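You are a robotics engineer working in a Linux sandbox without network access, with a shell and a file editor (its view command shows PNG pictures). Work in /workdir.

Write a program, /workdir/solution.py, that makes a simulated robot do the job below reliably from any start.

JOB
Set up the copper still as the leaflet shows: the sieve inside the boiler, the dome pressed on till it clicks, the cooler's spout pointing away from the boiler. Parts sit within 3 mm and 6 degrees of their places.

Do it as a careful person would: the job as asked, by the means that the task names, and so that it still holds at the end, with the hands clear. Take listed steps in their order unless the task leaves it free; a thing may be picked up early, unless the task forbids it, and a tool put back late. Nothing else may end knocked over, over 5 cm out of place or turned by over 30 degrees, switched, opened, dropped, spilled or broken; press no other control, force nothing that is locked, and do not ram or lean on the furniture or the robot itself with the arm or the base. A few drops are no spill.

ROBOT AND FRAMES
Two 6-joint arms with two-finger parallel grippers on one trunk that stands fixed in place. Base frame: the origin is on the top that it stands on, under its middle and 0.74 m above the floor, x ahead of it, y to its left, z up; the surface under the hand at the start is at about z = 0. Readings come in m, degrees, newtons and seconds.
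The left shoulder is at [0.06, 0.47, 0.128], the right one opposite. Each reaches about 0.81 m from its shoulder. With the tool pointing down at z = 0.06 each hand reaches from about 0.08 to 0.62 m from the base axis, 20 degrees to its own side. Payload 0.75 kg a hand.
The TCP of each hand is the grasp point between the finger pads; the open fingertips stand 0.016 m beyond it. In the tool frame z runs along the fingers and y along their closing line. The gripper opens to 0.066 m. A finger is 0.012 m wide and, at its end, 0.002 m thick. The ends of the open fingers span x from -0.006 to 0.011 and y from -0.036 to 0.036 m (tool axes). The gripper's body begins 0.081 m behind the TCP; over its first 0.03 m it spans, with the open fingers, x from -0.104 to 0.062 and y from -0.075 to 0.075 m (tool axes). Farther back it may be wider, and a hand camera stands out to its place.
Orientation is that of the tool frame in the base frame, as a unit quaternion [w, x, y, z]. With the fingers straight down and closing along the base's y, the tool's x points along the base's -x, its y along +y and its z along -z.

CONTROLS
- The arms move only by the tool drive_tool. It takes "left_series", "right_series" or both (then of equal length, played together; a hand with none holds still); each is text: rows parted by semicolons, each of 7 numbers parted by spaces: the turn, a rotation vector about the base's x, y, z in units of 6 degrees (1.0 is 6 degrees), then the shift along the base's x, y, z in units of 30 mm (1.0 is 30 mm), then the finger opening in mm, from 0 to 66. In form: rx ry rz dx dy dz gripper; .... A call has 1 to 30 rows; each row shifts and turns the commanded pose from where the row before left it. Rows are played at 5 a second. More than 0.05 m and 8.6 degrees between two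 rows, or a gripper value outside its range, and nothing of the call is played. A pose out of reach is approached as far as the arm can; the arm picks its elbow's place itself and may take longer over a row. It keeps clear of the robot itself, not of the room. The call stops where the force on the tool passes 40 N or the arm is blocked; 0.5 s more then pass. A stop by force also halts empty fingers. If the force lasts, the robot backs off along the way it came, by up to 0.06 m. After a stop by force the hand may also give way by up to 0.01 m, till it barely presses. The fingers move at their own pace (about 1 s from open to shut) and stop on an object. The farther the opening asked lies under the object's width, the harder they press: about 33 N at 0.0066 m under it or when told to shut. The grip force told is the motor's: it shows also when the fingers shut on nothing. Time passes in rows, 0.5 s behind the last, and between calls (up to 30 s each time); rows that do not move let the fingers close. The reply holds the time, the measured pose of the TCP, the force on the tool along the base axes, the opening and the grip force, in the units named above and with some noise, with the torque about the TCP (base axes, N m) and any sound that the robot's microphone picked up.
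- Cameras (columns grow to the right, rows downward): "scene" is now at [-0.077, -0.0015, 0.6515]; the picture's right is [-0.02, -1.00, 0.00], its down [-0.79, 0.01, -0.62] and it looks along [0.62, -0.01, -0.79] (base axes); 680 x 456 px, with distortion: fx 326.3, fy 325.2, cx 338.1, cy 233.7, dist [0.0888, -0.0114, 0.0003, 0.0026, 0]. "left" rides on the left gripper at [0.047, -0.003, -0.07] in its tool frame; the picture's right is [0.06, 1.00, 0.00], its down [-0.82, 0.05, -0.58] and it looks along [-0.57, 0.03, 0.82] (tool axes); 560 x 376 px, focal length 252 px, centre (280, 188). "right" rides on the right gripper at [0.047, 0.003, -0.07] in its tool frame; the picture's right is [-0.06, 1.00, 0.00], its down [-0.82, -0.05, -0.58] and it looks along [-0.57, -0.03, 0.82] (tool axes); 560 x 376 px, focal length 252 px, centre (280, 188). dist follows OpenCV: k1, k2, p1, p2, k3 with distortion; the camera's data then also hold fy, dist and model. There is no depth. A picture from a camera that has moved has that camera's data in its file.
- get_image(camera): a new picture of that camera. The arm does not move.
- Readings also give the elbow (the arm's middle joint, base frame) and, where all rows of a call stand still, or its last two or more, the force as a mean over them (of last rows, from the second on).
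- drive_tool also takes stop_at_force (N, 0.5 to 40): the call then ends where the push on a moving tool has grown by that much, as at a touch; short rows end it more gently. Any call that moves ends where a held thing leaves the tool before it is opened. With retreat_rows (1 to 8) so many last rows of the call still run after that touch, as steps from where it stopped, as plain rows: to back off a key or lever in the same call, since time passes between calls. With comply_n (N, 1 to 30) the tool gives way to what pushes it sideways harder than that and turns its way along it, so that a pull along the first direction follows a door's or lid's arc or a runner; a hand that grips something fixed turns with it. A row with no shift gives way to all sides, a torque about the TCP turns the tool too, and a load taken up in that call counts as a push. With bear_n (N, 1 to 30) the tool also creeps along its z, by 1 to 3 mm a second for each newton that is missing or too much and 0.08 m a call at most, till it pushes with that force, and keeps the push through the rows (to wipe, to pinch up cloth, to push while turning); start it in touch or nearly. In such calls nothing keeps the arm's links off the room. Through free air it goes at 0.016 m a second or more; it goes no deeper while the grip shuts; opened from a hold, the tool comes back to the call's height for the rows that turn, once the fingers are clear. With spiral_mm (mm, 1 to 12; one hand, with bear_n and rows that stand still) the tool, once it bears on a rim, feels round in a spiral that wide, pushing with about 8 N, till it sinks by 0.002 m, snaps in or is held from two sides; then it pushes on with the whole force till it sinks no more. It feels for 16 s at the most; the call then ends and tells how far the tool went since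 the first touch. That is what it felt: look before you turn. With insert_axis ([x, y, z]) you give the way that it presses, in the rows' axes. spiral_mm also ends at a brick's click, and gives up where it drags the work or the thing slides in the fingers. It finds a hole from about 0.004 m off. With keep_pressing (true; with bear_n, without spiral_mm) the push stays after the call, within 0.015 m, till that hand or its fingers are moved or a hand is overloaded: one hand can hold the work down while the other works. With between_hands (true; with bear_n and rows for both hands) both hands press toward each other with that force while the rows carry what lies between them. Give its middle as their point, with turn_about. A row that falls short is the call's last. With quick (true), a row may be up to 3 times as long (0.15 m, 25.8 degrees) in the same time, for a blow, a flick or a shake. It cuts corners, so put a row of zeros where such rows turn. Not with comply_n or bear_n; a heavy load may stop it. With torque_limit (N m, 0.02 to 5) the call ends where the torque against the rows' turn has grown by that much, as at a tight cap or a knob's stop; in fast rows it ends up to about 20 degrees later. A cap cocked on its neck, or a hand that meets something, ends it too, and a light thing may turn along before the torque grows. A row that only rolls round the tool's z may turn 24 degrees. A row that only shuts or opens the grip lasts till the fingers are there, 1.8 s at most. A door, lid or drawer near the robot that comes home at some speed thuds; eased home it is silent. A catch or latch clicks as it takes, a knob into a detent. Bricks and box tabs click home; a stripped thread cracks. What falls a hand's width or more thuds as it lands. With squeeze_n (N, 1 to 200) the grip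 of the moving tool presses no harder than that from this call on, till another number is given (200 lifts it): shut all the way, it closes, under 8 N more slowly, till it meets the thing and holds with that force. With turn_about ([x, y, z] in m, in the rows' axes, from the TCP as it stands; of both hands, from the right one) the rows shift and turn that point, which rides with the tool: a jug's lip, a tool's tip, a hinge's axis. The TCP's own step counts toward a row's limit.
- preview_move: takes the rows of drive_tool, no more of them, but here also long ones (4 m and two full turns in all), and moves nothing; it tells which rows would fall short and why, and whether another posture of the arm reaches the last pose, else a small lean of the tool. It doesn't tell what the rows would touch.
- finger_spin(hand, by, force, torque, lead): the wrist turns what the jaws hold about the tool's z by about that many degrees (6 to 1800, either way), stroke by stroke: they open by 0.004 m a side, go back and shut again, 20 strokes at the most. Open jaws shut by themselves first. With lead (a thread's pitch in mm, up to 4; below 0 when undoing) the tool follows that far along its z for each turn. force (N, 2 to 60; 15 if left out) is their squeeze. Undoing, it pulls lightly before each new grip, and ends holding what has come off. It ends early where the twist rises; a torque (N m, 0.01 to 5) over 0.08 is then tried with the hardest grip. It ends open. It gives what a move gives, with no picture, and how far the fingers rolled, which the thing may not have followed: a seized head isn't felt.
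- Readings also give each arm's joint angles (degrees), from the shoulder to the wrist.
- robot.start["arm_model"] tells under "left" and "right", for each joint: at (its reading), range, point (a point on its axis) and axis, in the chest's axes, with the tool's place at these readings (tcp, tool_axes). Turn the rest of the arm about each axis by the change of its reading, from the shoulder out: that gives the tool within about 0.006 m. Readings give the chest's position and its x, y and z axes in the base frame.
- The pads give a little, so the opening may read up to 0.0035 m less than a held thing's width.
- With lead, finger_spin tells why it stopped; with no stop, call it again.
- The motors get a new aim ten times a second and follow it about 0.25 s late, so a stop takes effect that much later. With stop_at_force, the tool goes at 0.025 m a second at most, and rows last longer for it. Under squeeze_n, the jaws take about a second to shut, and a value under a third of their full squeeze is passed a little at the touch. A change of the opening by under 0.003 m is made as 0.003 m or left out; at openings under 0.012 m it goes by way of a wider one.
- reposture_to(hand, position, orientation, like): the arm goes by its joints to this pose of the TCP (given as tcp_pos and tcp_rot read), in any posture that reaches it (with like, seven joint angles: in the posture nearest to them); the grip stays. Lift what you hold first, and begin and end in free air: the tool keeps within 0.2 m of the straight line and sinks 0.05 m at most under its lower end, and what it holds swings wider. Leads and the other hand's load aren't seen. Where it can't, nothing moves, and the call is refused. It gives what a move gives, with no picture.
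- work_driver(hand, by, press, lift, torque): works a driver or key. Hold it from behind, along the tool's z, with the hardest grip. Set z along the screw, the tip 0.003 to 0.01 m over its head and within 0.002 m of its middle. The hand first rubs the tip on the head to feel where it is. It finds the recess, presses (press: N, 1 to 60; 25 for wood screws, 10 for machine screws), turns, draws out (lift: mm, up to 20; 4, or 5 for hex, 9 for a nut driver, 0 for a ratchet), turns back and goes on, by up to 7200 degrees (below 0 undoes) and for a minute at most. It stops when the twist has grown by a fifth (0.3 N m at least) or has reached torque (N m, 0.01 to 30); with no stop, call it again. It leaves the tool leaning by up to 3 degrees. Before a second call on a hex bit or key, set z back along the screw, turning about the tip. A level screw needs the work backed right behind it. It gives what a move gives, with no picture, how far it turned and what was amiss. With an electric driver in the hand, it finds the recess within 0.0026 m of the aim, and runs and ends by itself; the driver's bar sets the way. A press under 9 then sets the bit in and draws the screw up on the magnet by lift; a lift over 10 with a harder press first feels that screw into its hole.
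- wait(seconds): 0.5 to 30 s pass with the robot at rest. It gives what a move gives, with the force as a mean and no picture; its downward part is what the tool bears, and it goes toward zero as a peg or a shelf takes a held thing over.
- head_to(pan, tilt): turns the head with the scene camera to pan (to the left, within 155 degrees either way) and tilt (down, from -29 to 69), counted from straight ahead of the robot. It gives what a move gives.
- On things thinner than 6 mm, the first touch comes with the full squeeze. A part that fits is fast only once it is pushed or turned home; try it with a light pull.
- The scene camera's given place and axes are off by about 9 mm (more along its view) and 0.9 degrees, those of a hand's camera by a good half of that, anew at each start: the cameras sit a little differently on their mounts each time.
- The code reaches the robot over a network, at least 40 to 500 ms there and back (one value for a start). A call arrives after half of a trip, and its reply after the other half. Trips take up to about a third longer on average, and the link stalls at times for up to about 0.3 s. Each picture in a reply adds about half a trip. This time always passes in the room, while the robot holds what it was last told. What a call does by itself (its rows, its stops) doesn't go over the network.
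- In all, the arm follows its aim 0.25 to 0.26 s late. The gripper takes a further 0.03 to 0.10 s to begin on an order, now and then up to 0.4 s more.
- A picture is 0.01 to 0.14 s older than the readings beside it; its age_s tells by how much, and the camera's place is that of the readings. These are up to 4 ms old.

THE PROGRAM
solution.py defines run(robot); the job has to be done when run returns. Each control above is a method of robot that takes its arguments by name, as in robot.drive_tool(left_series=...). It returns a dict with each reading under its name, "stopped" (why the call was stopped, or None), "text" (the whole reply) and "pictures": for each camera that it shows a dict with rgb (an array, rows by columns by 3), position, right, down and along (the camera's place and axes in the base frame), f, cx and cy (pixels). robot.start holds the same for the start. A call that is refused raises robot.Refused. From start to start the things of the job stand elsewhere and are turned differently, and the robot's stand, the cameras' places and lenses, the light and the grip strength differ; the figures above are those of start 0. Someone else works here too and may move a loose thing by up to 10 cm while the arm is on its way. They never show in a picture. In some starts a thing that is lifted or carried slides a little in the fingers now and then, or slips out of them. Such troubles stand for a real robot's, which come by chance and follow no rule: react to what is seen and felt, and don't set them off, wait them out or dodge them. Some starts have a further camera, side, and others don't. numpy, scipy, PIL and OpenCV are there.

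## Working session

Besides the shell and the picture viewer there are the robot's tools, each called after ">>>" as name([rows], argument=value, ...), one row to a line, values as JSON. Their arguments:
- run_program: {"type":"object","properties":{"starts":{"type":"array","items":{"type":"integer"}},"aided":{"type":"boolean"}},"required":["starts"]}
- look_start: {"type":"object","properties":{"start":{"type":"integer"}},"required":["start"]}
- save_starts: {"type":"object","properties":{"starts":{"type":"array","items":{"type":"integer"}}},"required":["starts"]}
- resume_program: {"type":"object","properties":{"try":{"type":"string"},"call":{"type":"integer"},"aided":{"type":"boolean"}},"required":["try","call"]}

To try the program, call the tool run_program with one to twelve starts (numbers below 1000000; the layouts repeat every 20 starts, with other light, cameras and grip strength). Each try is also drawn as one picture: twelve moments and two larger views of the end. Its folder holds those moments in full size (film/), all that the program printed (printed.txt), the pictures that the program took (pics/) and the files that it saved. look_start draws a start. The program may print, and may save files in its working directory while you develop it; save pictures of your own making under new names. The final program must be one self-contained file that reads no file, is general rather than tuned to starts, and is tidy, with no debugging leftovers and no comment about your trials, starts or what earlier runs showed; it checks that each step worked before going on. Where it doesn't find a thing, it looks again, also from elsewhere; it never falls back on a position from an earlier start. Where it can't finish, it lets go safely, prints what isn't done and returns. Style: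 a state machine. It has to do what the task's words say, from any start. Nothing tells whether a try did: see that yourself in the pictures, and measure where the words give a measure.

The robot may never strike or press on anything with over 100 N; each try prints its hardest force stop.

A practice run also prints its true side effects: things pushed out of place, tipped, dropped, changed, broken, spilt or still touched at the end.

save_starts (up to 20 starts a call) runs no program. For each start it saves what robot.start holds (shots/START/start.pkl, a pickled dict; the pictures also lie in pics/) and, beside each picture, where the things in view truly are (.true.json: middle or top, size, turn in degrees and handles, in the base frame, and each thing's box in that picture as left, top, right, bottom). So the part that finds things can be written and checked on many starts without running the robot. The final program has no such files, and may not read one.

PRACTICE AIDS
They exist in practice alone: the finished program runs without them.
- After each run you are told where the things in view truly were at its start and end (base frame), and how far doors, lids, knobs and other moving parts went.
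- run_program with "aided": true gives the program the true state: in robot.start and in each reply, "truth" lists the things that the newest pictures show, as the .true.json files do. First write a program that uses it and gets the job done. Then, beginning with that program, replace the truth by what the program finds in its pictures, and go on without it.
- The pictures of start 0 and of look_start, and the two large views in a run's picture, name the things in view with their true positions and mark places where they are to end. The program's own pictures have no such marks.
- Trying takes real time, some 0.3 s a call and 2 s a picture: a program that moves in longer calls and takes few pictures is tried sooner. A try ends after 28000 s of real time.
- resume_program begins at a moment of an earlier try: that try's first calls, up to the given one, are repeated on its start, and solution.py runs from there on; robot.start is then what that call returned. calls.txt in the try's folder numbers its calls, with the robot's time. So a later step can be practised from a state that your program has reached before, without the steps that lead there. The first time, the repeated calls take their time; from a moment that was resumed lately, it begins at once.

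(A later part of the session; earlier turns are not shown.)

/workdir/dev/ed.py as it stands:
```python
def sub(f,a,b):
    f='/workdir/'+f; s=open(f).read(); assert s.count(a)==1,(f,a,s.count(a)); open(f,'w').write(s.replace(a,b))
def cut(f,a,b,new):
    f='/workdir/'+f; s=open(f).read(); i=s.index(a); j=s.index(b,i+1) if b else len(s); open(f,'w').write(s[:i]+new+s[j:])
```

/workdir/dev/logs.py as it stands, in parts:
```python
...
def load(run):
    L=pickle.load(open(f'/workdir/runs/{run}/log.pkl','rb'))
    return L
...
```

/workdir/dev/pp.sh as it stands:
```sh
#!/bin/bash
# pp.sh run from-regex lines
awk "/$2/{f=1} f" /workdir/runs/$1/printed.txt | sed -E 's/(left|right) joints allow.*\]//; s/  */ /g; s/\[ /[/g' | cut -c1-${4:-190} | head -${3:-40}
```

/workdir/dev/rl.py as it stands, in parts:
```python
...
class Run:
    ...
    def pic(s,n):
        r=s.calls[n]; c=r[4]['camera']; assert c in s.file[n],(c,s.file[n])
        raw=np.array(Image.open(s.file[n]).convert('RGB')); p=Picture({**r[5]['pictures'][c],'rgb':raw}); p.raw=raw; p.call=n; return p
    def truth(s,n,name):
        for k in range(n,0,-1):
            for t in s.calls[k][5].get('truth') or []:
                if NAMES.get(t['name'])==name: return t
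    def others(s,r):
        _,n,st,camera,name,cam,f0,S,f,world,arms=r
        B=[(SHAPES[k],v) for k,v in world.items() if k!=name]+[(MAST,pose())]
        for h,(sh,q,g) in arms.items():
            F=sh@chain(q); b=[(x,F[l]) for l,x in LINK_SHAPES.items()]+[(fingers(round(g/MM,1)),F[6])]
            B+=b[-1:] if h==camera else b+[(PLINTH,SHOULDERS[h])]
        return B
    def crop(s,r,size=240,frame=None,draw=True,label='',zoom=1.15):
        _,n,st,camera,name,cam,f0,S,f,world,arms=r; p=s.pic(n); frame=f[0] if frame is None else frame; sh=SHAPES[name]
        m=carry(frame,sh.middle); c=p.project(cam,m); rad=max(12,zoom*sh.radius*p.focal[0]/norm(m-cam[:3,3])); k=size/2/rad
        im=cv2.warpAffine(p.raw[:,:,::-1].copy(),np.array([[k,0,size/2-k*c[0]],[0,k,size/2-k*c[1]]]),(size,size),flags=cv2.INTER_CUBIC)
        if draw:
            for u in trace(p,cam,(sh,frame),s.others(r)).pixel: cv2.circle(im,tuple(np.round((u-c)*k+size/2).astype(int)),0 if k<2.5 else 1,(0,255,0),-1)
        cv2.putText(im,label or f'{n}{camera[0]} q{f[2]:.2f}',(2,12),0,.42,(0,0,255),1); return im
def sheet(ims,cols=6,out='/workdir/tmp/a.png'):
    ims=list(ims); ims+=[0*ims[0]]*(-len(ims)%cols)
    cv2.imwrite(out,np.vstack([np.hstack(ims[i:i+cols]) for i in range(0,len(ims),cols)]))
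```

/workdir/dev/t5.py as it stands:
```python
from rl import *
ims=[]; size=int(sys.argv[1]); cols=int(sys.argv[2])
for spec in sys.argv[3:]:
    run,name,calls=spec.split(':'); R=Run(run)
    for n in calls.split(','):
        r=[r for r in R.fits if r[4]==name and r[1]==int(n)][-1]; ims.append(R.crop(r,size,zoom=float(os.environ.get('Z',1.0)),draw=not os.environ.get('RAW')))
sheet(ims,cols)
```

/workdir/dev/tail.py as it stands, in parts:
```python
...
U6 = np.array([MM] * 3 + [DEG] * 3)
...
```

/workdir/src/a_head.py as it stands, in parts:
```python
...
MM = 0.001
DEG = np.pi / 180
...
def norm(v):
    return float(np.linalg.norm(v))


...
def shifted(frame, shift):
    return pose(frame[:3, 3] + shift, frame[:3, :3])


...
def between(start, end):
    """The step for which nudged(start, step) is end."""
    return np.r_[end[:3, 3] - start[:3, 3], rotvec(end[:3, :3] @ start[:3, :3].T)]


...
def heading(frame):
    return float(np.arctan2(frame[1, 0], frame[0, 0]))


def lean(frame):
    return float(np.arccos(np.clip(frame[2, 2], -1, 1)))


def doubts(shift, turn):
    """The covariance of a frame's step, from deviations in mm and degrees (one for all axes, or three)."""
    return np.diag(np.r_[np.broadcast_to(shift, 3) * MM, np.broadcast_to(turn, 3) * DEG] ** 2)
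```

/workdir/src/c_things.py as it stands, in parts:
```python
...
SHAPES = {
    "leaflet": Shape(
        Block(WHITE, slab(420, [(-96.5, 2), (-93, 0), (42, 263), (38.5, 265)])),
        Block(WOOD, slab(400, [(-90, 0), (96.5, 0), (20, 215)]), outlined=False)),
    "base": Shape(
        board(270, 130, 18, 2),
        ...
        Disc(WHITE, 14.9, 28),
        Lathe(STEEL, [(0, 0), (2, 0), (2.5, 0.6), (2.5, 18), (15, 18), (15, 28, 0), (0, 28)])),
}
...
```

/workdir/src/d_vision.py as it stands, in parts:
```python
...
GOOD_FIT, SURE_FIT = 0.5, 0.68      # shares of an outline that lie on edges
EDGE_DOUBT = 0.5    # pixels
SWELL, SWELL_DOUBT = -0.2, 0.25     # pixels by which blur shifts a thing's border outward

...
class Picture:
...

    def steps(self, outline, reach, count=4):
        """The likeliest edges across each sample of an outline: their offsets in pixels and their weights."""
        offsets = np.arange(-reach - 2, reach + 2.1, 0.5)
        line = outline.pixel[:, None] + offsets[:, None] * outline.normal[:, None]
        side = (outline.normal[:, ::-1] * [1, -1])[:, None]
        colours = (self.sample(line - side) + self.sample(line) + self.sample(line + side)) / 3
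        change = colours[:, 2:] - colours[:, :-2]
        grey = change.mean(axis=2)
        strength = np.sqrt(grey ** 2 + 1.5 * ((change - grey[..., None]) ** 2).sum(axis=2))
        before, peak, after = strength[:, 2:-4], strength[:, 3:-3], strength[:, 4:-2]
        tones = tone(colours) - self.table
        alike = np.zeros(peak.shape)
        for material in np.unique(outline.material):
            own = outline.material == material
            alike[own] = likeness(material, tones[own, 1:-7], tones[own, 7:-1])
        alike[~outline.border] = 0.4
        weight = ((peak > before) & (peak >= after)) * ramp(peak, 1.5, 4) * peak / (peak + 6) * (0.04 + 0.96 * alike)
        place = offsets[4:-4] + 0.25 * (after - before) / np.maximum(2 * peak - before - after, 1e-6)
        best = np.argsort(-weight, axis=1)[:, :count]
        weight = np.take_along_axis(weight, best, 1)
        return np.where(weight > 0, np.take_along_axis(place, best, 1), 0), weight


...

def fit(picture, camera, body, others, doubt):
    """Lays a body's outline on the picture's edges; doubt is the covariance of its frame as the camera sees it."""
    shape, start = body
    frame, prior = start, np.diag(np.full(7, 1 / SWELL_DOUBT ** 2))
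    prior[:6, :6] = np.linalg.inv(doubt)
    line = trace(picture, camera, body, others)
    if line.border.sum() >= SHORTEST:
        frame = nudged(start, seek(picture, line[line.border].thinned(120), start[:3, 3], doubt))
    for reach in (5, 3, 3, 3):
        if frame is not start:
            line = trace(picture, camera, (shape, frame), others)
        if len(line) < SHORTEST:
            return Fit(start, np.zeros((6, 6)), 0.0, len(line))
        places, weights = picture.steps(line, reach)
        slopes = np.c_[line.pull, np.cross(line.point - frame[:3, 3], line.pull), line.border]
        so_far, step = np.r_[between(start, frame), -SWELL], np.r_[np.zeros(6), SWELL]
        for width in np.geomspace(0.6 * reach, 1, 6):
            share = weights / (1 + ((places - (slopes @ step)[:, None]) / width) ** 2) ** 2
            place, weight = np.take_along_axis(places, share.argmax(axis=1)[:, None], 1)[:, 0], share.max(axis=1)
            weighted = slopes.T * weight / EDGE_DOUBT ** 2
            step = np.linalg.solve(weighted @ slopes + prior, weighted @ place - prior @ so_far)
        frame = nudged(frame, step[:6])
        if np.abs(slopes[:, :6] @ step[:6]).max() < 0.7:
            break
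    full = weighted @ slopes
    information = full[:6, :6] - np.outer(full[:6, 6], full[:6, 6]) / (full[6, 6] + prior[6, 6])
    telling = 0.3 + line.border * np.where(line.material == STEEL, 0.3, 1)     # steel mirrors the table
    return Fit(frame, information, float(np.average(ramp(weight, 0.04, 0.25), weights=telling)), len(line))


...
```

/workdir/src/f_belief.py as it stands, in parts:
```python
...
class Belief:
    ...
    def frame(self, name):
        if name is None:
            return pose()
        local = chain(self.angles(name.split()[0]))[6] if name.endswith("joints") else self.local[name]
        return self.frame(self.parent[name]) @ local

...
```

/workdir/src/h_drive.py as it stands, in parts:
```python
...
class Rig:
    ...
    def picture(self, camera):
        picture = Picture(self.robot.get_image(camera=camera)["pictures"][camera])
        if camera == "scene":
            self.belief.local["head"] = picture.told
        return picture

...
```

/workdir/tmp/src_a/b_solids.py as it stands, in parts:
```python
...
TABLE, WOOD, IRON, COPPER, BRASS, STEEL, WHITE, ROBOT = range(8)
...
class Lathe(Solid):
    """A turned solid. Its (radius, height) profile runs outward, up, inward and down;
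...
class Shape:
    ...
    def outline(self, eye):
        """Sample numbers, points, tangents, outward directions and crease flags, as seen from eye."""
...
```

View /workdir/tmp/a.png

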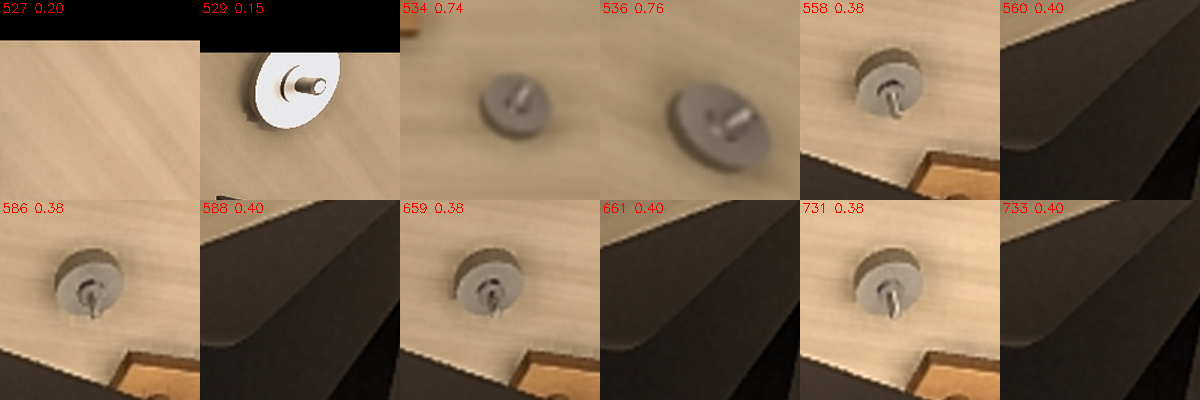

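```bash
cd /workdir; for s in 0 6 8; do echo "--- $s"; grep -B7 -E 'Setback: the (cooler|pipe|sieve|dome|boiler|trivet) (is|does)' runs/014_start$s/printed.txt | grep -E 'fit#|Setback|est' | sed -E 's/  */ /g; s/\[ /[/g; s/ d\[.*\] m/ m/' | tr '\n' ';' | sed 's/Setback/\nSetback/g' | cut -c1-330; echo; done
```

```text
--- 0
 fit#223 l boiler q0.92x369 m2.6; fit#225 l boiler q0.01x440 m0.3;
Setback: the boiler is not where it was; fit#502 l cooler q0.86x294 m2.7; fit#502 l pipe q0.94x206 m1.4; fit#503 r base q1.00x83 m1.3; fit#503 r trivet q0.86x83 m1.9; fit#503 r boiler q0.95x130 m1.5; fit#503 r dome q0.33x61 m0.4; fit#503 r pipe q0.91x270 m2.3;
Setback: the dome is not where it was;

--- 6
 fit#302 r cooler q0.44x421 m1.4; fit#307 r cooler q0.39x407 m1.3;
Setback: the cooler is not where it was; fit#316 r cooler q0.84x324 m2.3; fit#318 r cooler q0.48x404 m1.0; fit#320 r cooler q0.40x414 m1.4;
Setback: the cooler is not where it was; fit#333 r cooler q0.43x427 m1.2; fit#339 r cooler q0.40x416 m1.6;
Setback: the cooler is not where it was; fit#352 r cooler q0.44x417 m1.3; fit#357 r cooler q0.39x407 m1.3;
Setback: the cooler is not where it was; fit#467 r base q0.93x249 m2.5; fit#467 r trivet q0.78x61 m1.6; fit#467 r boiler q0.93x119 m1.8; fit#467 r dome q0.80x55 m1.4; fit#467 r cooler q0.73x74 m1.1; fit#467 r pipe q0.95x217 m1.1; est pipe [401.79 66.29 132.81] lean0.1 in base [46.23 -43.67 133.07 -0.1 0.04 -0.25] truth ([0.353, 
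Setback: the pipe does not sit in its place; fit#477 l pipe q0.11x164 m3.2;
Setback: the pipe is not where it was;

--- 8
 fit#93 l trivet q0.98x618 m0.4; fit#95 l trivet q0.03x655 m2.3;
Setback: the trivet is not where it was; fit#250 r boiler q0.79x278 m1.6; fit#250 r sieve q0.06x45 m0.2; fit#251 l base q0.98x165 m2.1; fit#251 l boiler q0.86x429 m2.9; fit#251 l sieve q0.44x152 m2.3; est sieve [388.7 141.28 107.22] lean1.5 in base [-70.87 0.99 107.24 -0.45 -1.45 38.27] truth ([0.385, 0.139, 0.131], [0.107, 0.15
Setback: the sieve is not where it was; fit#295 r boiler q0.77x284 m2.5; fit#295 r sieve q0.12x42 m0.9; fit#296 l base q0.97x154 m1.7; fit#296 l boiler q0.85x435 m3.1; fit#296 l sieve q0.39x162 m0.9; est sieve [388.26 142.47 107.92] lean1.0 in base [-72.1 0.75 107.94 -0.08 -1.02 32.74] truth ([0.384, 0.139, 0.131], [0.107, 0.155
Setback: the sieve is not where it was; fit#333 r boiler q0.81x282 m2.7; fit#333 r sieve q0.24x53 m0.7; fit#334 l base q0.93x159 m0.8; fit#334 l boiler q0.85x421 m3.4; fit#334 l sieve q0.48x173 m1.0; est sieve [388.46 140.04 107.08] lean0.4 in base [-69.66 0.62 107.11 -0.22 -0.39 38.11] truth ([0.384, 0.137, 0.131], [0.107, 0.15
Setback: the sieve is not where it was; fit#377 r boiler q0.76x284 m2.0; fit#377 r sieve q0.17x51 m0.8; fit#378 l base q0.95x163 m1.3; fit#378 l boiler q0.87x433 m3.3; fit#378 l sieve q0.46x154 m2.1; est sieve [387.54 140.71 107.27] lean1.6 in base [-70.43 -0.19 107.3 -0.37 -1.62 39.02] truth ([0.383, 0.138, 0.131], [0.107, 0.15
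Setback: the sieve is not where it was;
```

```bash
cd /workdir/dev && export OMP_NUM_THREADS=1 OPENBLAS_NUM_THREADS=1 && Z=1.2 python t5.py 300 4 014_start0:dome:502,503 014_start6:cooler:307,316 014_start8:sieve:250,251,333,334 014_start6:pipe:466,467,477 014_start6:cooler:467; cd ..; dev/pp.sh 014_start6 '== insert pipe' 400 200 | grep -vE 'fit#.* (base|trivet|boiler)' | awk 'NR>14' | cut -c1-220 | head -50
```

```text
 #450 t846 r n5 go[0.01 0. -2. ] miss[-0.11 -0.98 1.21] F[1.4, 3.6, -0.5] gap8.7/33.5 off[0.15 0.77 -13.11 -0.16 1.47 -14.05] tw0.2 lean0.4 
 #451 t847 r n5 go[-0.01 0.18 -1.85] miss[-0.1 0.21 0.14] F[1.7, 2.5, -0.2] gap8.7/33.1 off[0.25 0.31 -11.36 -0.09 0.9 -12.44] tw0.2 lean0.4 
 #452 t849 r n5 go[0.01 0.03 -1.98] miss[-0.39 0.3 0.7 ] F[1.4, 4.1, -0.5] gap8.7/32.8 off[0.67 -0.07 -10.1 0.36 0.24 -11.13] tw0.2 lean0.4 
 #453 t851 r n5 go[0.01 0. -2. ] miss[0.06 -0.32 -0.81] F[1.4, 2.3, -2.5] gap8.7/32.9 off[0.55 0.39 -7.19 0.17 0.65 -8.45] tw0.1 lean0.5 
 #454 t852 r n5 go[0.01 0. -2. ] miss[0.29 0.41 2.5 ] F[3.3, 4.5, 0.0] gap8.7/33.3 off[0.2 -0.21 -7.58 -0.27 0.04 -9.17] tw0.2 lean0.6 
 #455 t854 r n5 go[0.02 0. -2. ] miss[-0.21 -0.49 -0.89] F[1.8, 3.3, -0.5] gap8.7/33.0 off[0.32 0.56 -4.57 -0.2 0.66 -6.4 ] tw0.0 lean0.7 
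 #456 t856 r n5 go[0.01 0. -2. ] miss[-0.03 0.37 0.49] F[3.2, 5.0, 0.3] gap8.7/33.3 off[0.44 -0.17 -3.2 -0.02 0.17 -4.74] tw0.2 lean0.6 
 #457 t857 r n5 go[0.02 0. -2. ] miss[-0.41 -0.49 -1.1 ] F[1.3, 1.9, -2.4] gap8.7/33.0 off[0.83 0.46 -0.09 0.37 0.83 -1.61] tw0.2 lean0.6 
 #458 t859 r n5 go[0.04 0.03 -1.96] miss[0.07 0.18 1.86] F[1.8, 2.5, -0.6] gap8.7/33.1 off[0.72 0.03 0.03 0.23 0.58 -1.59] tw0.3 lean0.6 
 #459 t861 r n5 go[0.02 0. -2. ] miss[0.37 0.78 1.31] F[2.6, 3.7, 0.8] gap8.7/32.8 off[0.31 -0.99 0.81 -0.25 -0.71 -1.12] tw0.3 lean0.9 
 fit#460 l dome q0.92x171 d[-0.02 0.13 0.02 -0.02 -0. -0.18] m0.9
 fit#460 l cooler q0.80x258 d[0. -0.18 0.11 0.06 -0.04 0.1 ] m1.6
 fit#460 l pipe q0.93x278 d[-0.2 -0.29 -0.02 0.07 0.38 0.07] m1.0
 fit#461 r cooler q0.52x67 d[-0.19 0.18 0.02 -0.04 -0.14 -0.01] m2.1
 fit#461 r pipe q0.96x269 d[-0.19 0.08 0.1 0.03 -0.05 -0.14] m1.3
 est pipe [360.27 108.73 132.71] lean0.7 in base [7.34 1.51 132.97 0.58 -0.23 -0.26] truth ([0.353, 0.11, 0.183], [0.132, 0.234], 0, 3.0)
 in hand [-0.79 2.39 0.86 -2.57 -1.73 -1.43]
== release pipe #461 cpu43 
 #462 t863 r n4 go[0. 0. 0.] miss[-0.11 -0.41 -0.11] F[1.5, 1.3, 0.3] gap8.7/32.7 
 #463 t864 r n2 go[0. 0. 0.] miss[0.11 -0.69 0.1 ] F[1.2, 0.3, -1.5] gap34.7/0.0 
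 #464 t867 r n12 go[-8.79 -19.46 21.09] miss[-0.42 -0.74 0.31] F[2.9, 4.8, 2.2] gap34.7/0.1 
 #465 t870 r n11 go[-5.8 -12.28 53.8 ] miss[-0.08 0.5 1.71] F[-0.5, 0.5, -2.5] gap34.7/0.0 
== check pipe #465 cpu43 
 fit#466 l dome q0.91x171 d[-0.06 0.18 -0.02 0.01 -0.03 -0.28] m1.4
 fit#466 l cooler q0.80x255 d[0.01 -0.12 0.08 0.05 -0.04 0.1 ] m1.3
 fit#466 l pipe q0.96x292 d[-0.12 -0.65 -0.08 -0.69 0.04 0.23] m0.6
 fit#467 r dome q0.80x55 d[0.11 -0.13 -0.12 0.05 0.03 0.61] m1.4
 fit#467 r cooler q0.73x74 d[-0.05 0. -0.09 0.04 -0.1 0. ] m1.1
 fit#467 r pipe q0.95x217 d[-0.28 -0.22 0.06 -0.12 -0. -0.03] m1.1
 est pipe [401.79 66.29 132.81] lean0.1 in base [46.23 -43.67 133.07 -0.1 0.04 -0.25] truth ([0.353, 0.109, 0.183], [0.132, 0.233], 0, 3.0)
Setback: the pipe does not sit in its place
== recover pipe #467 cpu44 
 #468 t872 r n2 go[0. 0. 0.] miss[0.29 -0.01 0.99] F[0.0, -0.9, -2.8] gap34.7/0.2 
 #469 t875 r n12 go[-9.05 -19.41 21.04] miss[-0.04 0.42 -0.73] F[2.4, 5.4, 2.9] gap34.7/0.2 
 #470 t878 r n11 go[-6.25 -13.44 54.77] miss[-0.55 -0.17 -0.16] F[-2.6, -4.7, -4.3] gap34.7/0.1 
== survey pipe #470 cpu44 
 #471 t882 l n17 go[-29.32 272.61 13.76] miss[-0.37 -0.1 0.85] F[2.4, 0.0, 1.9] gap12.2/0.0 
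 #472 t886 r n17 go[97.23 -292.05 -7.75] miss[-1.34 0.33 3.65] F[3.5, 2.9, 2.8] gap34.7/0.1 
 #473 t890 r n17 go[-101.71 -212.69 -32.54] miss[-0.88 -1.21 0.96] F[1.1, 1.0, 3.1] gap34.7/0.0 
== choose pipe #474 cpu44 
== approach pipe #474 cpu44 left tilt-18 cost0.8
 #475 t895 l n18 go[92.87 -161.44 7.02] miss[0.92 0.84 -1.14] F[-4.1, 1.0, -3.2] gap35.2/0.0 
 #476 t899 l n18 go[-29.64 -228.98 -35.23] miss[-0.05 -1.31 1.02] F[-1.4, 0.2, -0.1] gap35.2/0.0 
 fit#477 l pipe q0.11x164 d[-9.92 28.83 -0.09 0.02 -0.19 -0.94] m3.2
Setback: the pipe is not where it was
== recover pipe #477 cpu44 
 #478 t900 l n2 go[0. 0. 0.] miss[-0. -0.09 -0. ] F[-0.9, 1.9, -0.6] gap35.2/0.0 
 #479 t903 l n11 go[-7.24 6.79 28.28] miss[-0.34 0.59 0.24] F[-3.1, 4.9, -5.0] gap35.2/0.1 
Setback: the left arm can't reach that far
== recover pipe #479 cpu44 
```

View /workdir/tmp/a.png

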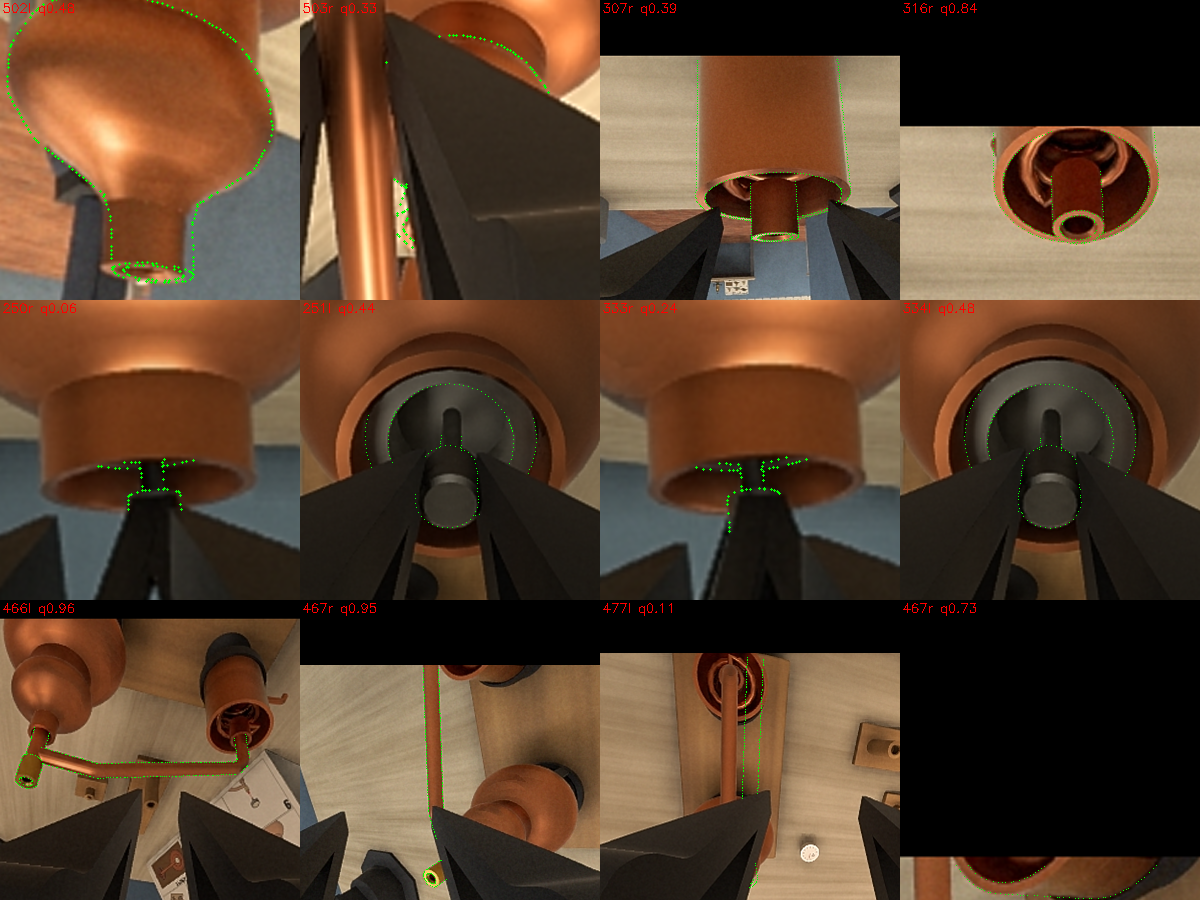

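```bash
cd /workdir/dev && export OMP_NUM_THREADS=1 OPENBLAS_NUM_THREADS=1 && python - <<'EOF'
from rl import *
R=Run('014_start6')
for r in R.fits:
    if 461<=r[1]<=474 and (r[4] in('dome','pipe','boiler') or r[1]==474 and r[4]=='base'):
        w=r[9]; S=r[7]; 
        print(r[1],r[4],'pipe',w['pipe'][:3,3]/MM,'yaw',[round(heading(w[k])/DEG,1) for k in('trivet','boiler','dome','pipe')],'S',np.linalg.eigvalsh(S/np.outer(U6,U6)).round(4).tolist()[::5],'I',np.linalg.eigvalsh(r[8][1]*np.outer(U6,U6)).round(3)[::5])
EOF
```

```text
461 boiler pipe [360.4  108.68 132.59] yaw [3.8, 7.7, 1.8, 3.3] S [0.0128, 36.9925] I [  0.   444.98]
461 dome pipe [360.38 108.67 132.64] yaw [3.8, 7.5, 1.9, 3.3] S [0.0179, 80.8782] I [0. 0.]
461 pipe pipe [360.38 108.65 132.64] yaw [3.8, 7.4, 1.9, 3.3] S [0.0241, 0.3657] I [   1.27 8548.96]
466 boiler pipe [360.02 108.44 132.58] yaw [3.8, 7.4, 1.8, 3.1] S [0.0116, 36.9779] I [  0.   186.12]
466 dome pipe [360.02 108.43 132.58] yaw [3.8, 7.6, 1.8, 3.1] S [0.0133, 80.8751] I [  0.   378.22]
466 pipe pipe [360.02 108.42 132.57] yaw [3.8, 7.9, 1.6, 3.1] S [2.2783, 4.0829] I [   1.   1991.11]
467 boiler pipe [359.89 107.77 132.52] yaw [3.8, 7.6, 1.6, 3.3] S [0.0128, 36.632] I [  0.   264.72]
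467 dome pipe [359.9  107.77 132.52] yaw [3.8, 7.6, 1.6, 3.3] S [0.0175, 80.0506] I [ 0.  53.8]
467 pipe pipe [359.92 107.75 132.51] yaw [3.8, 7.1, 2.2, 3.3] S [0.0239, 0.7859] I [   0.1  3010.59]
474 base pipe [401.79  66.29 132.81] yaw [3.9, 5.1, -71.9, 3.3] S [0.0104, 0.043] I [ 0.08 74.5 ]
```

```bash
cd /workdir/dev && cp -r ../src ../tmp/src_b && export OMP_NUM_THREADS=1 OPENBLAS_NUM_THREADS=1 && python - <<'EOF'
from ed import *
sub('src/c_things.py','Lathe(STEEL, [(0, 0), (2, 0), (2.5, 0.6), (2.5, 18), (15, 18), (15, 28, 0), (0, 28)])','Lathe(STEEL, [(0, 0), (2, 0), (2.5, 0.6), (2.5, 14), (6, 14), (6, 18), (15, 18), (15, 28, 0), (0, 28)])')
sub('src/d_vision.py','''    def steps(self, outline, reach, count=4):
        """The likeliest edges across each sample of an outline: their offsets in pixels and their weights."""
        offsets = np.arange(-reach - 2, reach + 2.1, 0.5)
        line = outline.pixel[:, None] + offsets[:, None] * outline.normal[:, None]
''','''    def steps(self, outline, reach, grain, leniency):
        """The likeliest edges across each sample of an outline: their offsets in grains and their weights."""
        offsets = np.arange(-reach - 2, reach + 2.1, 0.5)
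        line = outline.pixel[:, None] + grain * offsets[:, None] * outline.normal[:, None]
''')
sub('src/d_vision.py','(0.04 + 0.96 * alike)','(leniency + (1 - leniency) * alike)')
sub('src/d_vision.py','[:, :count]\n        weight','[:, :4]\n        weight')
sub('src/d_vision.py','def fit(picture, camera, body, others, doubt):','def fit(picture, camera, body, others, doubt, leniency=0.04):')
sub('src/d_vision.py','''        places, weights = picture.steps(line, reach)
        slopes = np.c_[line.pull, np.cross(line.point - frame[:3, 3], line.pull), line.border]
''','''        grain = max(1, FINEST * np.median(np.linalg.norm(line.pull, axis=1)))
        places, weights = picture.steps(line, reach, grain, leniency)
        slopes = np.c_[line.pull, np.cross(line.point - frame[:3, 3], line.pull), line.border] / grain
''')
sub('src/d_vision.py','EDGE_DOUBT = 0.5    # pixels\n','FINEST = 0.6 * MM   # a grain is a pixel, or this much of a thing that is near\nEDGE_DOUBT = 0.5    # grains\n')
EOF
cat > t7.py <<'EOF'
from rl import *
import lib
rng=np.random.default_rng(int(sys.argv[1])); out=[]
for run in sys.argv[2:]:
    R=Run(run)
    F=[r for r in R.fits if r[2] in('approach','grasp','bring','insert','check') and r[8][3]>=25]
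    for r in F:
        _,n,st,camera,name,cam,f0,S,f,world,arms=r
        if rng.random()>(1 if f[2]<.55 else .25 if name not in('base','trivet','boiler') else .1): continue
        p=R.pic(n); o=R.others(r); a=rng.random()*6.28; d=rng.uniform(.012,.04)*np.array([np.cos(a),np.sin(a),0]); row=[]
        for fin,len_ in((0,.04),(.6e-3,.04),(.6e-3,.2),(.6e-3,.4)):
            lib.FINEST=fin
            t=fit(p,cam,(SHAPES[name],f0),o,S,len_); w=fit(p,cam,(SHAPES[name],shifted(f0,d)),o,S+doubts((1,1,0),0),len_)
            row.append((t.quality,t.length,w.quality,w.length,*between(f0,t.frame)[:3]))
        out.append((run,n,st,name,f[2],np.array(row)))
pickle.dump(out,open(f'/workdir/tmp/q{sys.argv[1]}.pkl','wb'))
EOF
(python t7.py 0 014_start0 014_start5 014_start6 013_start2 &) ; time python t7.py 1 014_start1 014_start8 014_start10 013_start4; sleep 10
cat > t8.py <<'EOF'
import pickle,numpy as np
np.set_printoptions(precision=2,suppress=True,linewidth=200)
D=sum([pickle.load(open(f'/workdir/tmp/q{k}.pkl','rb')) for k in(0,1)],[])
for name in 'base burner trivet boiler sieve dome cooler pipe thermometer'.split():
    A=np.array([d[5] for d in D if d[3]==name and d[4]>.05])
    print(name,len(A),*[f'| T{np.percentile(A[:,k,0],[3,15,50])} F{np.percentile(A[A[:,k,3]>40,k,2],[50,90,99])}' for k in range(A.shape[1])])
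EOF
python t8.py
```

```text
base 47 | T[0.78 0.88 0.95] F[0.08 0.53 0.96] | T[0.78 0.88 0.95] F[0.08 0.53 0.96] | T[0.79 0.89 0.96] F[0.09 0.54 0.84] | T[0.83 0.92 0.96] F[0.15 0.52 0.9 ]
burner 41 | T[0.32 0.39 0.67] F[0.06 0.12 0.46] | T[0.34 0.47 0.71] F[0.08 0.18 0.46] | T[0.52 0.64 0.81] F[0.13 0.27 0.53] | T[0.69 0.82 0.93] F[0.22 0.37 0.61]
trivet 26 | T[0.62 0.68 0.87] F[0.11 0.34 0.84] | T[0.62 0.68 0.91] F[0.11 0.34 0.84] | T[0.67 0.73 0.93] F[0.14 0.37 0.84] | T[0.76 0.81 0.95] F[0.19 0.45 0.89]
boiler 43 | T[0.42 0.68 0.85] F[0.06 0.2  0.8 ] | T[0.47 0.73 0.89] F[0.09 0.2  0.8 ] | T[0.56 0.81 0.9 ] F[0.11 0.25 0.87] | T[0.67 0.88 0.95] F[0.17 0.33 0.93]
sieve 61 | T[0.12 0.33 0.69] F[0.1  0.36 0.51] | T[0.12 0.36 0.73] F[0.13 0.39 0.51] | T[0.33 0.56 0.8 ] F[0.16 0.42 0.61] | T[0.62 0.75 0.88] F[0.24 0.46 0.76]
dome 76 | T[0.38 0.62 0.87] F[0.09 0.33 0.58] | T[0.38 0.61 0.91] F[0.09 0.34 0.58] | T[0.5  0.66 0.93] F[0.13 0.37 0.61] | T[0.62 0.73 0.94] F[0.19 0.43 0.65]
cooler 89 | T[0.38 0.44 0.66] F[0.11 0.24 0.54] | T[0.45 0.59 0.7 ] F[0.14 0.33 0.58] | T[0.56 0.68 0.8 ] F[0.17 0.37 0.6 ] | T[0.63 0.8  0.9 ] F[0.23 0.44 0.65]
pipe 75 | T[0.03 0.37 0.89] F[0.11 0.57 0.77] | T[0.12 0.41 0.91] F[0.13 0.59 0.77] | T[0.16 0.5  0.92] F[0.2  0.59 0.71] | T[0.23 0.62 0.95] F[0.3  0.64 0.77]
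thermometer 79 | T[0.18 0.28 0.43] F[0.1  0.31 0.59] | T[0.22 0.28 0.5 ] F[0.13 0.36 0.6 ] | T[0.27 0.53 0.7 ] F[0.2  0.46 0.63] | T[0.37 0.8  0.91] F[0.3  0.57 0.75]
real	0m56.836s
user	0m55.212s
sys	0m1.171s
```

```bash
cd /workdir; dev/pp.sh 014_start8 '== bring cooler' 400 220 | grep -vE 'fit#.* (trivet|boiler)' | sed -E 's/ go\[[^]]*\] miss\[[^]]*\]//; s/ gap[0-9.\/]*//' | head -48; grep -A3 -B3 'did not sink' runs/014_start8/printed.txt | grep -E 'est|in hand' | cut -c1-220;  grep -E 'est cooler' runs/014_start8/printed.txt | tail -2 | cut -c1-220
```

```text
== bring cooler #499 cpu54 
 #500 t870 r n22 F[-5.0, -3.6, -5.5] 
 #501 t873 r n13 F[-1.5, -2.1, -1.5] 
 #502 t878 l n20 F[-0.6, 5.2, -0.5] 
 #503 t880 l n7 F[0.0, 5.6, -0.8] 
 fit#504 l base q0.97x249 d[-0.04 -0.1 -0.57 -0.11 -0.03 0.16] m2.2
 fit#504 l cooler q0.84x164 d[0.13 0.08 -0.06 0.09 -1.58 -0.16] m1.7
 fit#505 r base q0.82x155 d[-0.86 -0.14 -0.22 0.01 0.1 -0.04] m2.5
 fit#505 r cooler q0.82x340 d[0.3 -0.02 0.24 -0.09 1.33 0.32] m4.4
 #506 t883 r n11 F[0.2, 0.9, 0.6] 
 fit#507 l base q0.96x199 d[0.14 0.07 0.07 -0.02 0. 0.13] m1.6
 fit#507 l cooler q0.71x204 d[0.3 -0.19 -0.19 0.2 0.2 0.18] m1.1
 fit#508 r base q0.92x164 d[0.4 0.05 -0.18 0.06 -0.02 -0.1 ] m2.3
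 fit#508 r cooler q0.82x340 d[-0.12 0.23 0.29 -0.07 -0. -0.27] m1.7
== insert cooler #508 cpu55 
 #509 t885 r n5 F[0.2, 0.4, 0.3] off[-1.09 -0.31 -14.21] tw-0.2 lean0.2 
 #510 t887 r n5 F[-1.5, -0.9, -0.8] off[-0.63 1.26 -11.27] tw0.0 lean0.4 
 fit#511 l base q0.97x195 d[0.05 -0.12 0.04 -0.04 0.07 0.07] m1.4
 fit#511 l cooler q0.68x215 d[0.52 0.15 -0.24 0.1 0.14 0.48] m1.8
 fit#512 r base q0.95x169 d[-0.04 -0.13 -0.22 -0.16 -0.02 0.25] m2.6
 fit#512 r cooler q0.81x339 d[-0.24 -0.02 0.29 -0.03 -0.15 -0.42] m1.8
 #513 t889 r n5 F[-1.1, -1.0, -1.6] off[0.19 0.56 -11. ] tw-0.1 lean0.6 
 #514 t891 r n5 F[-1.2, -0.8, -0.5] off[-0.56 -0.42 -10.82] tw0.2 lean0.6 
 #515 t892 r n5 F[0.7, 0.7, -0.4] off[0.44 -0.6 -8.1 ] tw-0.2 lean0.7 
 #516 t894 r n5 F[-1.4, -0.5, -0.8] off[-1.61 0.13 -6.72] tw-0.1 lean0.3 
 #517 t895 r n5 F[2.3, 2.1, -1.7] off[-0.22 1.08 -1.8 ] tw0.1 lean0.6 
 #518 t897 r n5 F[1.1, 0.9, 3.1] off[-0.59 0.29 -1.41] tw0.0 lean0.6 
 #519 t899 r n5 F[-1.8, -1.9, 1.6] off[-0.63 0.42 -1.42] tw0.3 lean0.7 
 fit#520 l base q0.93x252 d[0.13 0.07 0.1 -0.05 0.3 0.2 ] m3.6
 fit#520 l cooler q0.88x212 d[0.66 1.49 1.76 1.1 5.26 1.81] m7.3
 fit#521 r base q0.90x142 d[-0.05 -0.04 -0.16 0.01 0.01 -0.08] m1.1
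 fit#521 r cooler q0.19x324 d[-0.18 0.05 0.06 -0. -0.1 -0.02] m0.9
 est cooler [409.93 -12.11 65.03] lean6.0 in base [84.17 1.25 65.14 -5.77 1.98 1.5 ] truth ([0.407, -0.031, 0.104], [0.061, 0.147], 1, -77.0)
 in hand [2.01 0.41 -0.74 5.47 0.5 0.33]
Setback: the cooler did not sink into its place
== recover cooler #521 cpu56 
 #522 t901 r n4 F[1.7, 0.7, 2.1] 
 #523 t904 r n13 F[-3.3, -3.8, -2.6] 
== survey cooler #523 cpu56 
 #524 t907 l n13 F[2.9, -4.2, 1.7] 
 #525 t911 l n15 F[2.1, -1.8, 3.2] 
== choose cooler #526 cpu56 
== bring cooler #526 cpu56 
 #527 t915 r n14 F[3.8, 2.8, 0.7] 
 #528 t920 r n23 F[-0.4, 0.4, -0.1] 
 #529 t924 l n17 F[-3.3, 2.9, -1.4] 
 #530 t928 l n17 F[-1.1, 5.6, -0.1] 
 fit#531 l cooler q0.90x179 d[-2.61 0.01 -12.18 4.7 2.28 1.46] m17.6
   est cooler [409.93 -12.11  65.03] lean6.0 in base [84.17  1.25 65.14 -5.77  1.98  1.5 ] truth ([0.407, -0.031, 0.104], [0.061, 0.147], 1, -77.0)
   in hand [ 2.01  0.41 -0.74  5.47  0.5   0.33]
   est cooler [407.85 -16.62  52.27] lean3.5 in base [88.47 -1.6  52.39 -1.97 -3.02  7.11] truth ([0.407, -0.03, 0.104], [0.062, 0.146], 0, -78.0)
   in hand [-9.63 -0.55  7.61  3.73 -3.94 -6.78]
   est cooler [410.03 -12.5   62.79] lean0.2 in base [84.81  1.11 62.91 -0.08  0.16  0.27] truth ([0.406, -0.031, 0.104], [0.062, 0.146], 0, -83.0)
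   est cooler [409.91 -12.78  62.6 ] lean0.2 in base [85.07  0.94 62.72  0.01 -0.03  0.04] truth ([0.406, -0.031, 0.104], [0.062, 0.146], 0, -83.0)
```

```bash
cd /workdir/dev && export OMP_NUM_THREADS=1 OPENBLAS_NUM_THREADS=1 && python - <<'EOF'
from rl import *
R=Run('014_start8'); ims=[]
for r in R.fits:
    if 496<=r[1]<=575 and r[4]=='cooler' and r[2]!='survey':
        t=R.truth(r[1],'cooler'); f=r[8][0]
        print(r[1],r[3][0],f'q{r[8][2]:.2f}',f[:3,3]/MM,f'lean{lean(f)/DEG:.1f} yaw{heading(f)/DEG:.1f}',t['centre'],t['foot_top_z'],t['tilt'],t['yaw'],R.calls[r[1]][5].get('right_finger_gap'))
        if r[1]>=511: ims.append(R.crop(r,300,zoom=1.1))
sheet(ims[:12],4)
EOF
```

```text
496 r q0.97 [ 314.82 -375.36   -0.13] lean0.2 yaw18.8 [0.319, -0.373, 0.042] [0.0, 0.084] 0 18.0 None
499 r q0.91 [ 314.97 -375.04   34.6 ] lean0.3 yaw18.5 [0.319, -0.373, 0.077] [0.035, 0.119] 0 18.0 None
504 l q0.84 [407.18 -13.72 104.27] lean1.3 yaw-82.5 [0.404, -0.032, 0.146] [0.103, 0.188] 0 -83.0 None
505 r q0.82 [407.87 -13.72 104.46] lean0.2 yaw-82.2 [0.404, -0.032, 0.146] [0.103, 0.188] 0 -83.0 None
507 l q0.71 [409.34 -12.63  77.72] lean0.5 yaw-82.1 [0.405, -0.031, 0.119] [0.077, 0.162] 1 -83.0 None
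508 r q0.82 [408.9  -12.39  78.13] lean0.5 yaw-82.3 [0.405, -0.031, 0.119] [0.077, 0.162] 1 -83.0 None
511 l q0.68 [409.94 -14.18  72.89] lean0.5 yaw-81.8 [0.406, -0.032, 0.115] [0.072, 0.157] 1 -83.0 None
512 r q0.81 [409.48 -14.2   73.29] lean0.4 yaw-82.3 [0.406, -0.032, 0.115] [0.072, 0.157] 1 -83.0 None
520 l q0.88 [410.07 -12.05  65.04] lean6.0 yaw-80.8 [0.407, -0.031, 0.104] [0.061, 0.147] 1 -77.0 None
521 r q0.19 [409.75 -12.06  65.08] lean5.9 yaw-80.9 [0.407, -0.031, 0.104] [0.061, 0.147] 1 -77.0 None
531 l q0.90 [ 310.39 -376.52   20.  ] lean5.1 yaw20.3 [0.316, -0.376, 0.062] [0.017, 0.107] 6 23.0 None
532 r q0.92 [ 310.83 -376.23   20.89] lean5.4 yaw24.3 [0.316, -0.376, 0.062] [0.017, 0.107] 6 23.0 None
534 l q0.94 [ 313.91 -376.54    8.45] lean0.4 yaw18.4 [0.318, -0.375, 0.05] [0.008, 0.092] 0 18.0 None
535 r q0.92 [ 313.94 -376.7     8.62] lean0.2 yaw18.7 [0.318, -0.375, 0.05] [0.008, 0.092] 0 18.0 None
538 l q0.89 [ 314.11 -375.85    2.16] lean0.2 yaw18.3 [0.318, -0.374, 0.044] [0.002, 0.086] 0 18.0 None
539 r q0.92 [ 314.03 -375.67    2.3 ] lean0.1 yaw18.7 [0.318, -0.374, 0.044] [0.002, 0.086] 0 18.0 None
543 l q0.91 [ 314.54 -375.41    0.15] lean0.6 yaw17.8 [0.318, -0.373, 0.042] [0.0, 0.084] 0 18.0 None
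544 r q0.92 [ 314.46 -375.45    0.37] lean0.3 yaw18.3 [0.318, -0.373, 0.042] [0.0, 0.084] 0 18.0 None
549 l q0.90 [ 313.85 -375.52    0.26] lean0.7 yaw15.4 [0.318, -0.374, 0.042] [0.0, 0.084] 0 18.0 None
550 r q0.97 [ 314.32 -375.69    0.6 ] lean0.4 yaw17.7 [0.318, -0.374, 0.042] [0.0, 0.084] 0 18.0 None
556 r q0.99 [ 314.37 -375.33    1.09] lean0.3 yaw18.3 [0.318, -0.374, 0.042] [0.0, 0.084] 0 18.0 None
558 r q0.95 [ 314.09 -375.66    0.48] lean0.3 yaw18.4 [0.318, -0.374, 0.042] [0.0, 0.084] 0 18.0 None
560 r q0.96 [ 313.81 -375.58    0.51] lean0.2 yaw18.3 [0.318, -0.374, 0.042] [0.0, 0.084] 0 18.0 None
567 r q0.98 [ 313.71 -375.43    0.49] lean0.2 yaw18.3 [0.318, -0.374, 0.042] [0.0, 0.084] 0 18.0 None
571 r q0.91 [ 313.7  -374.56   36.9 ] lean0.2 yaw18.4 [0.317, -0.373, 0.078] [0.036, 0.12] 0 18.0 None
```

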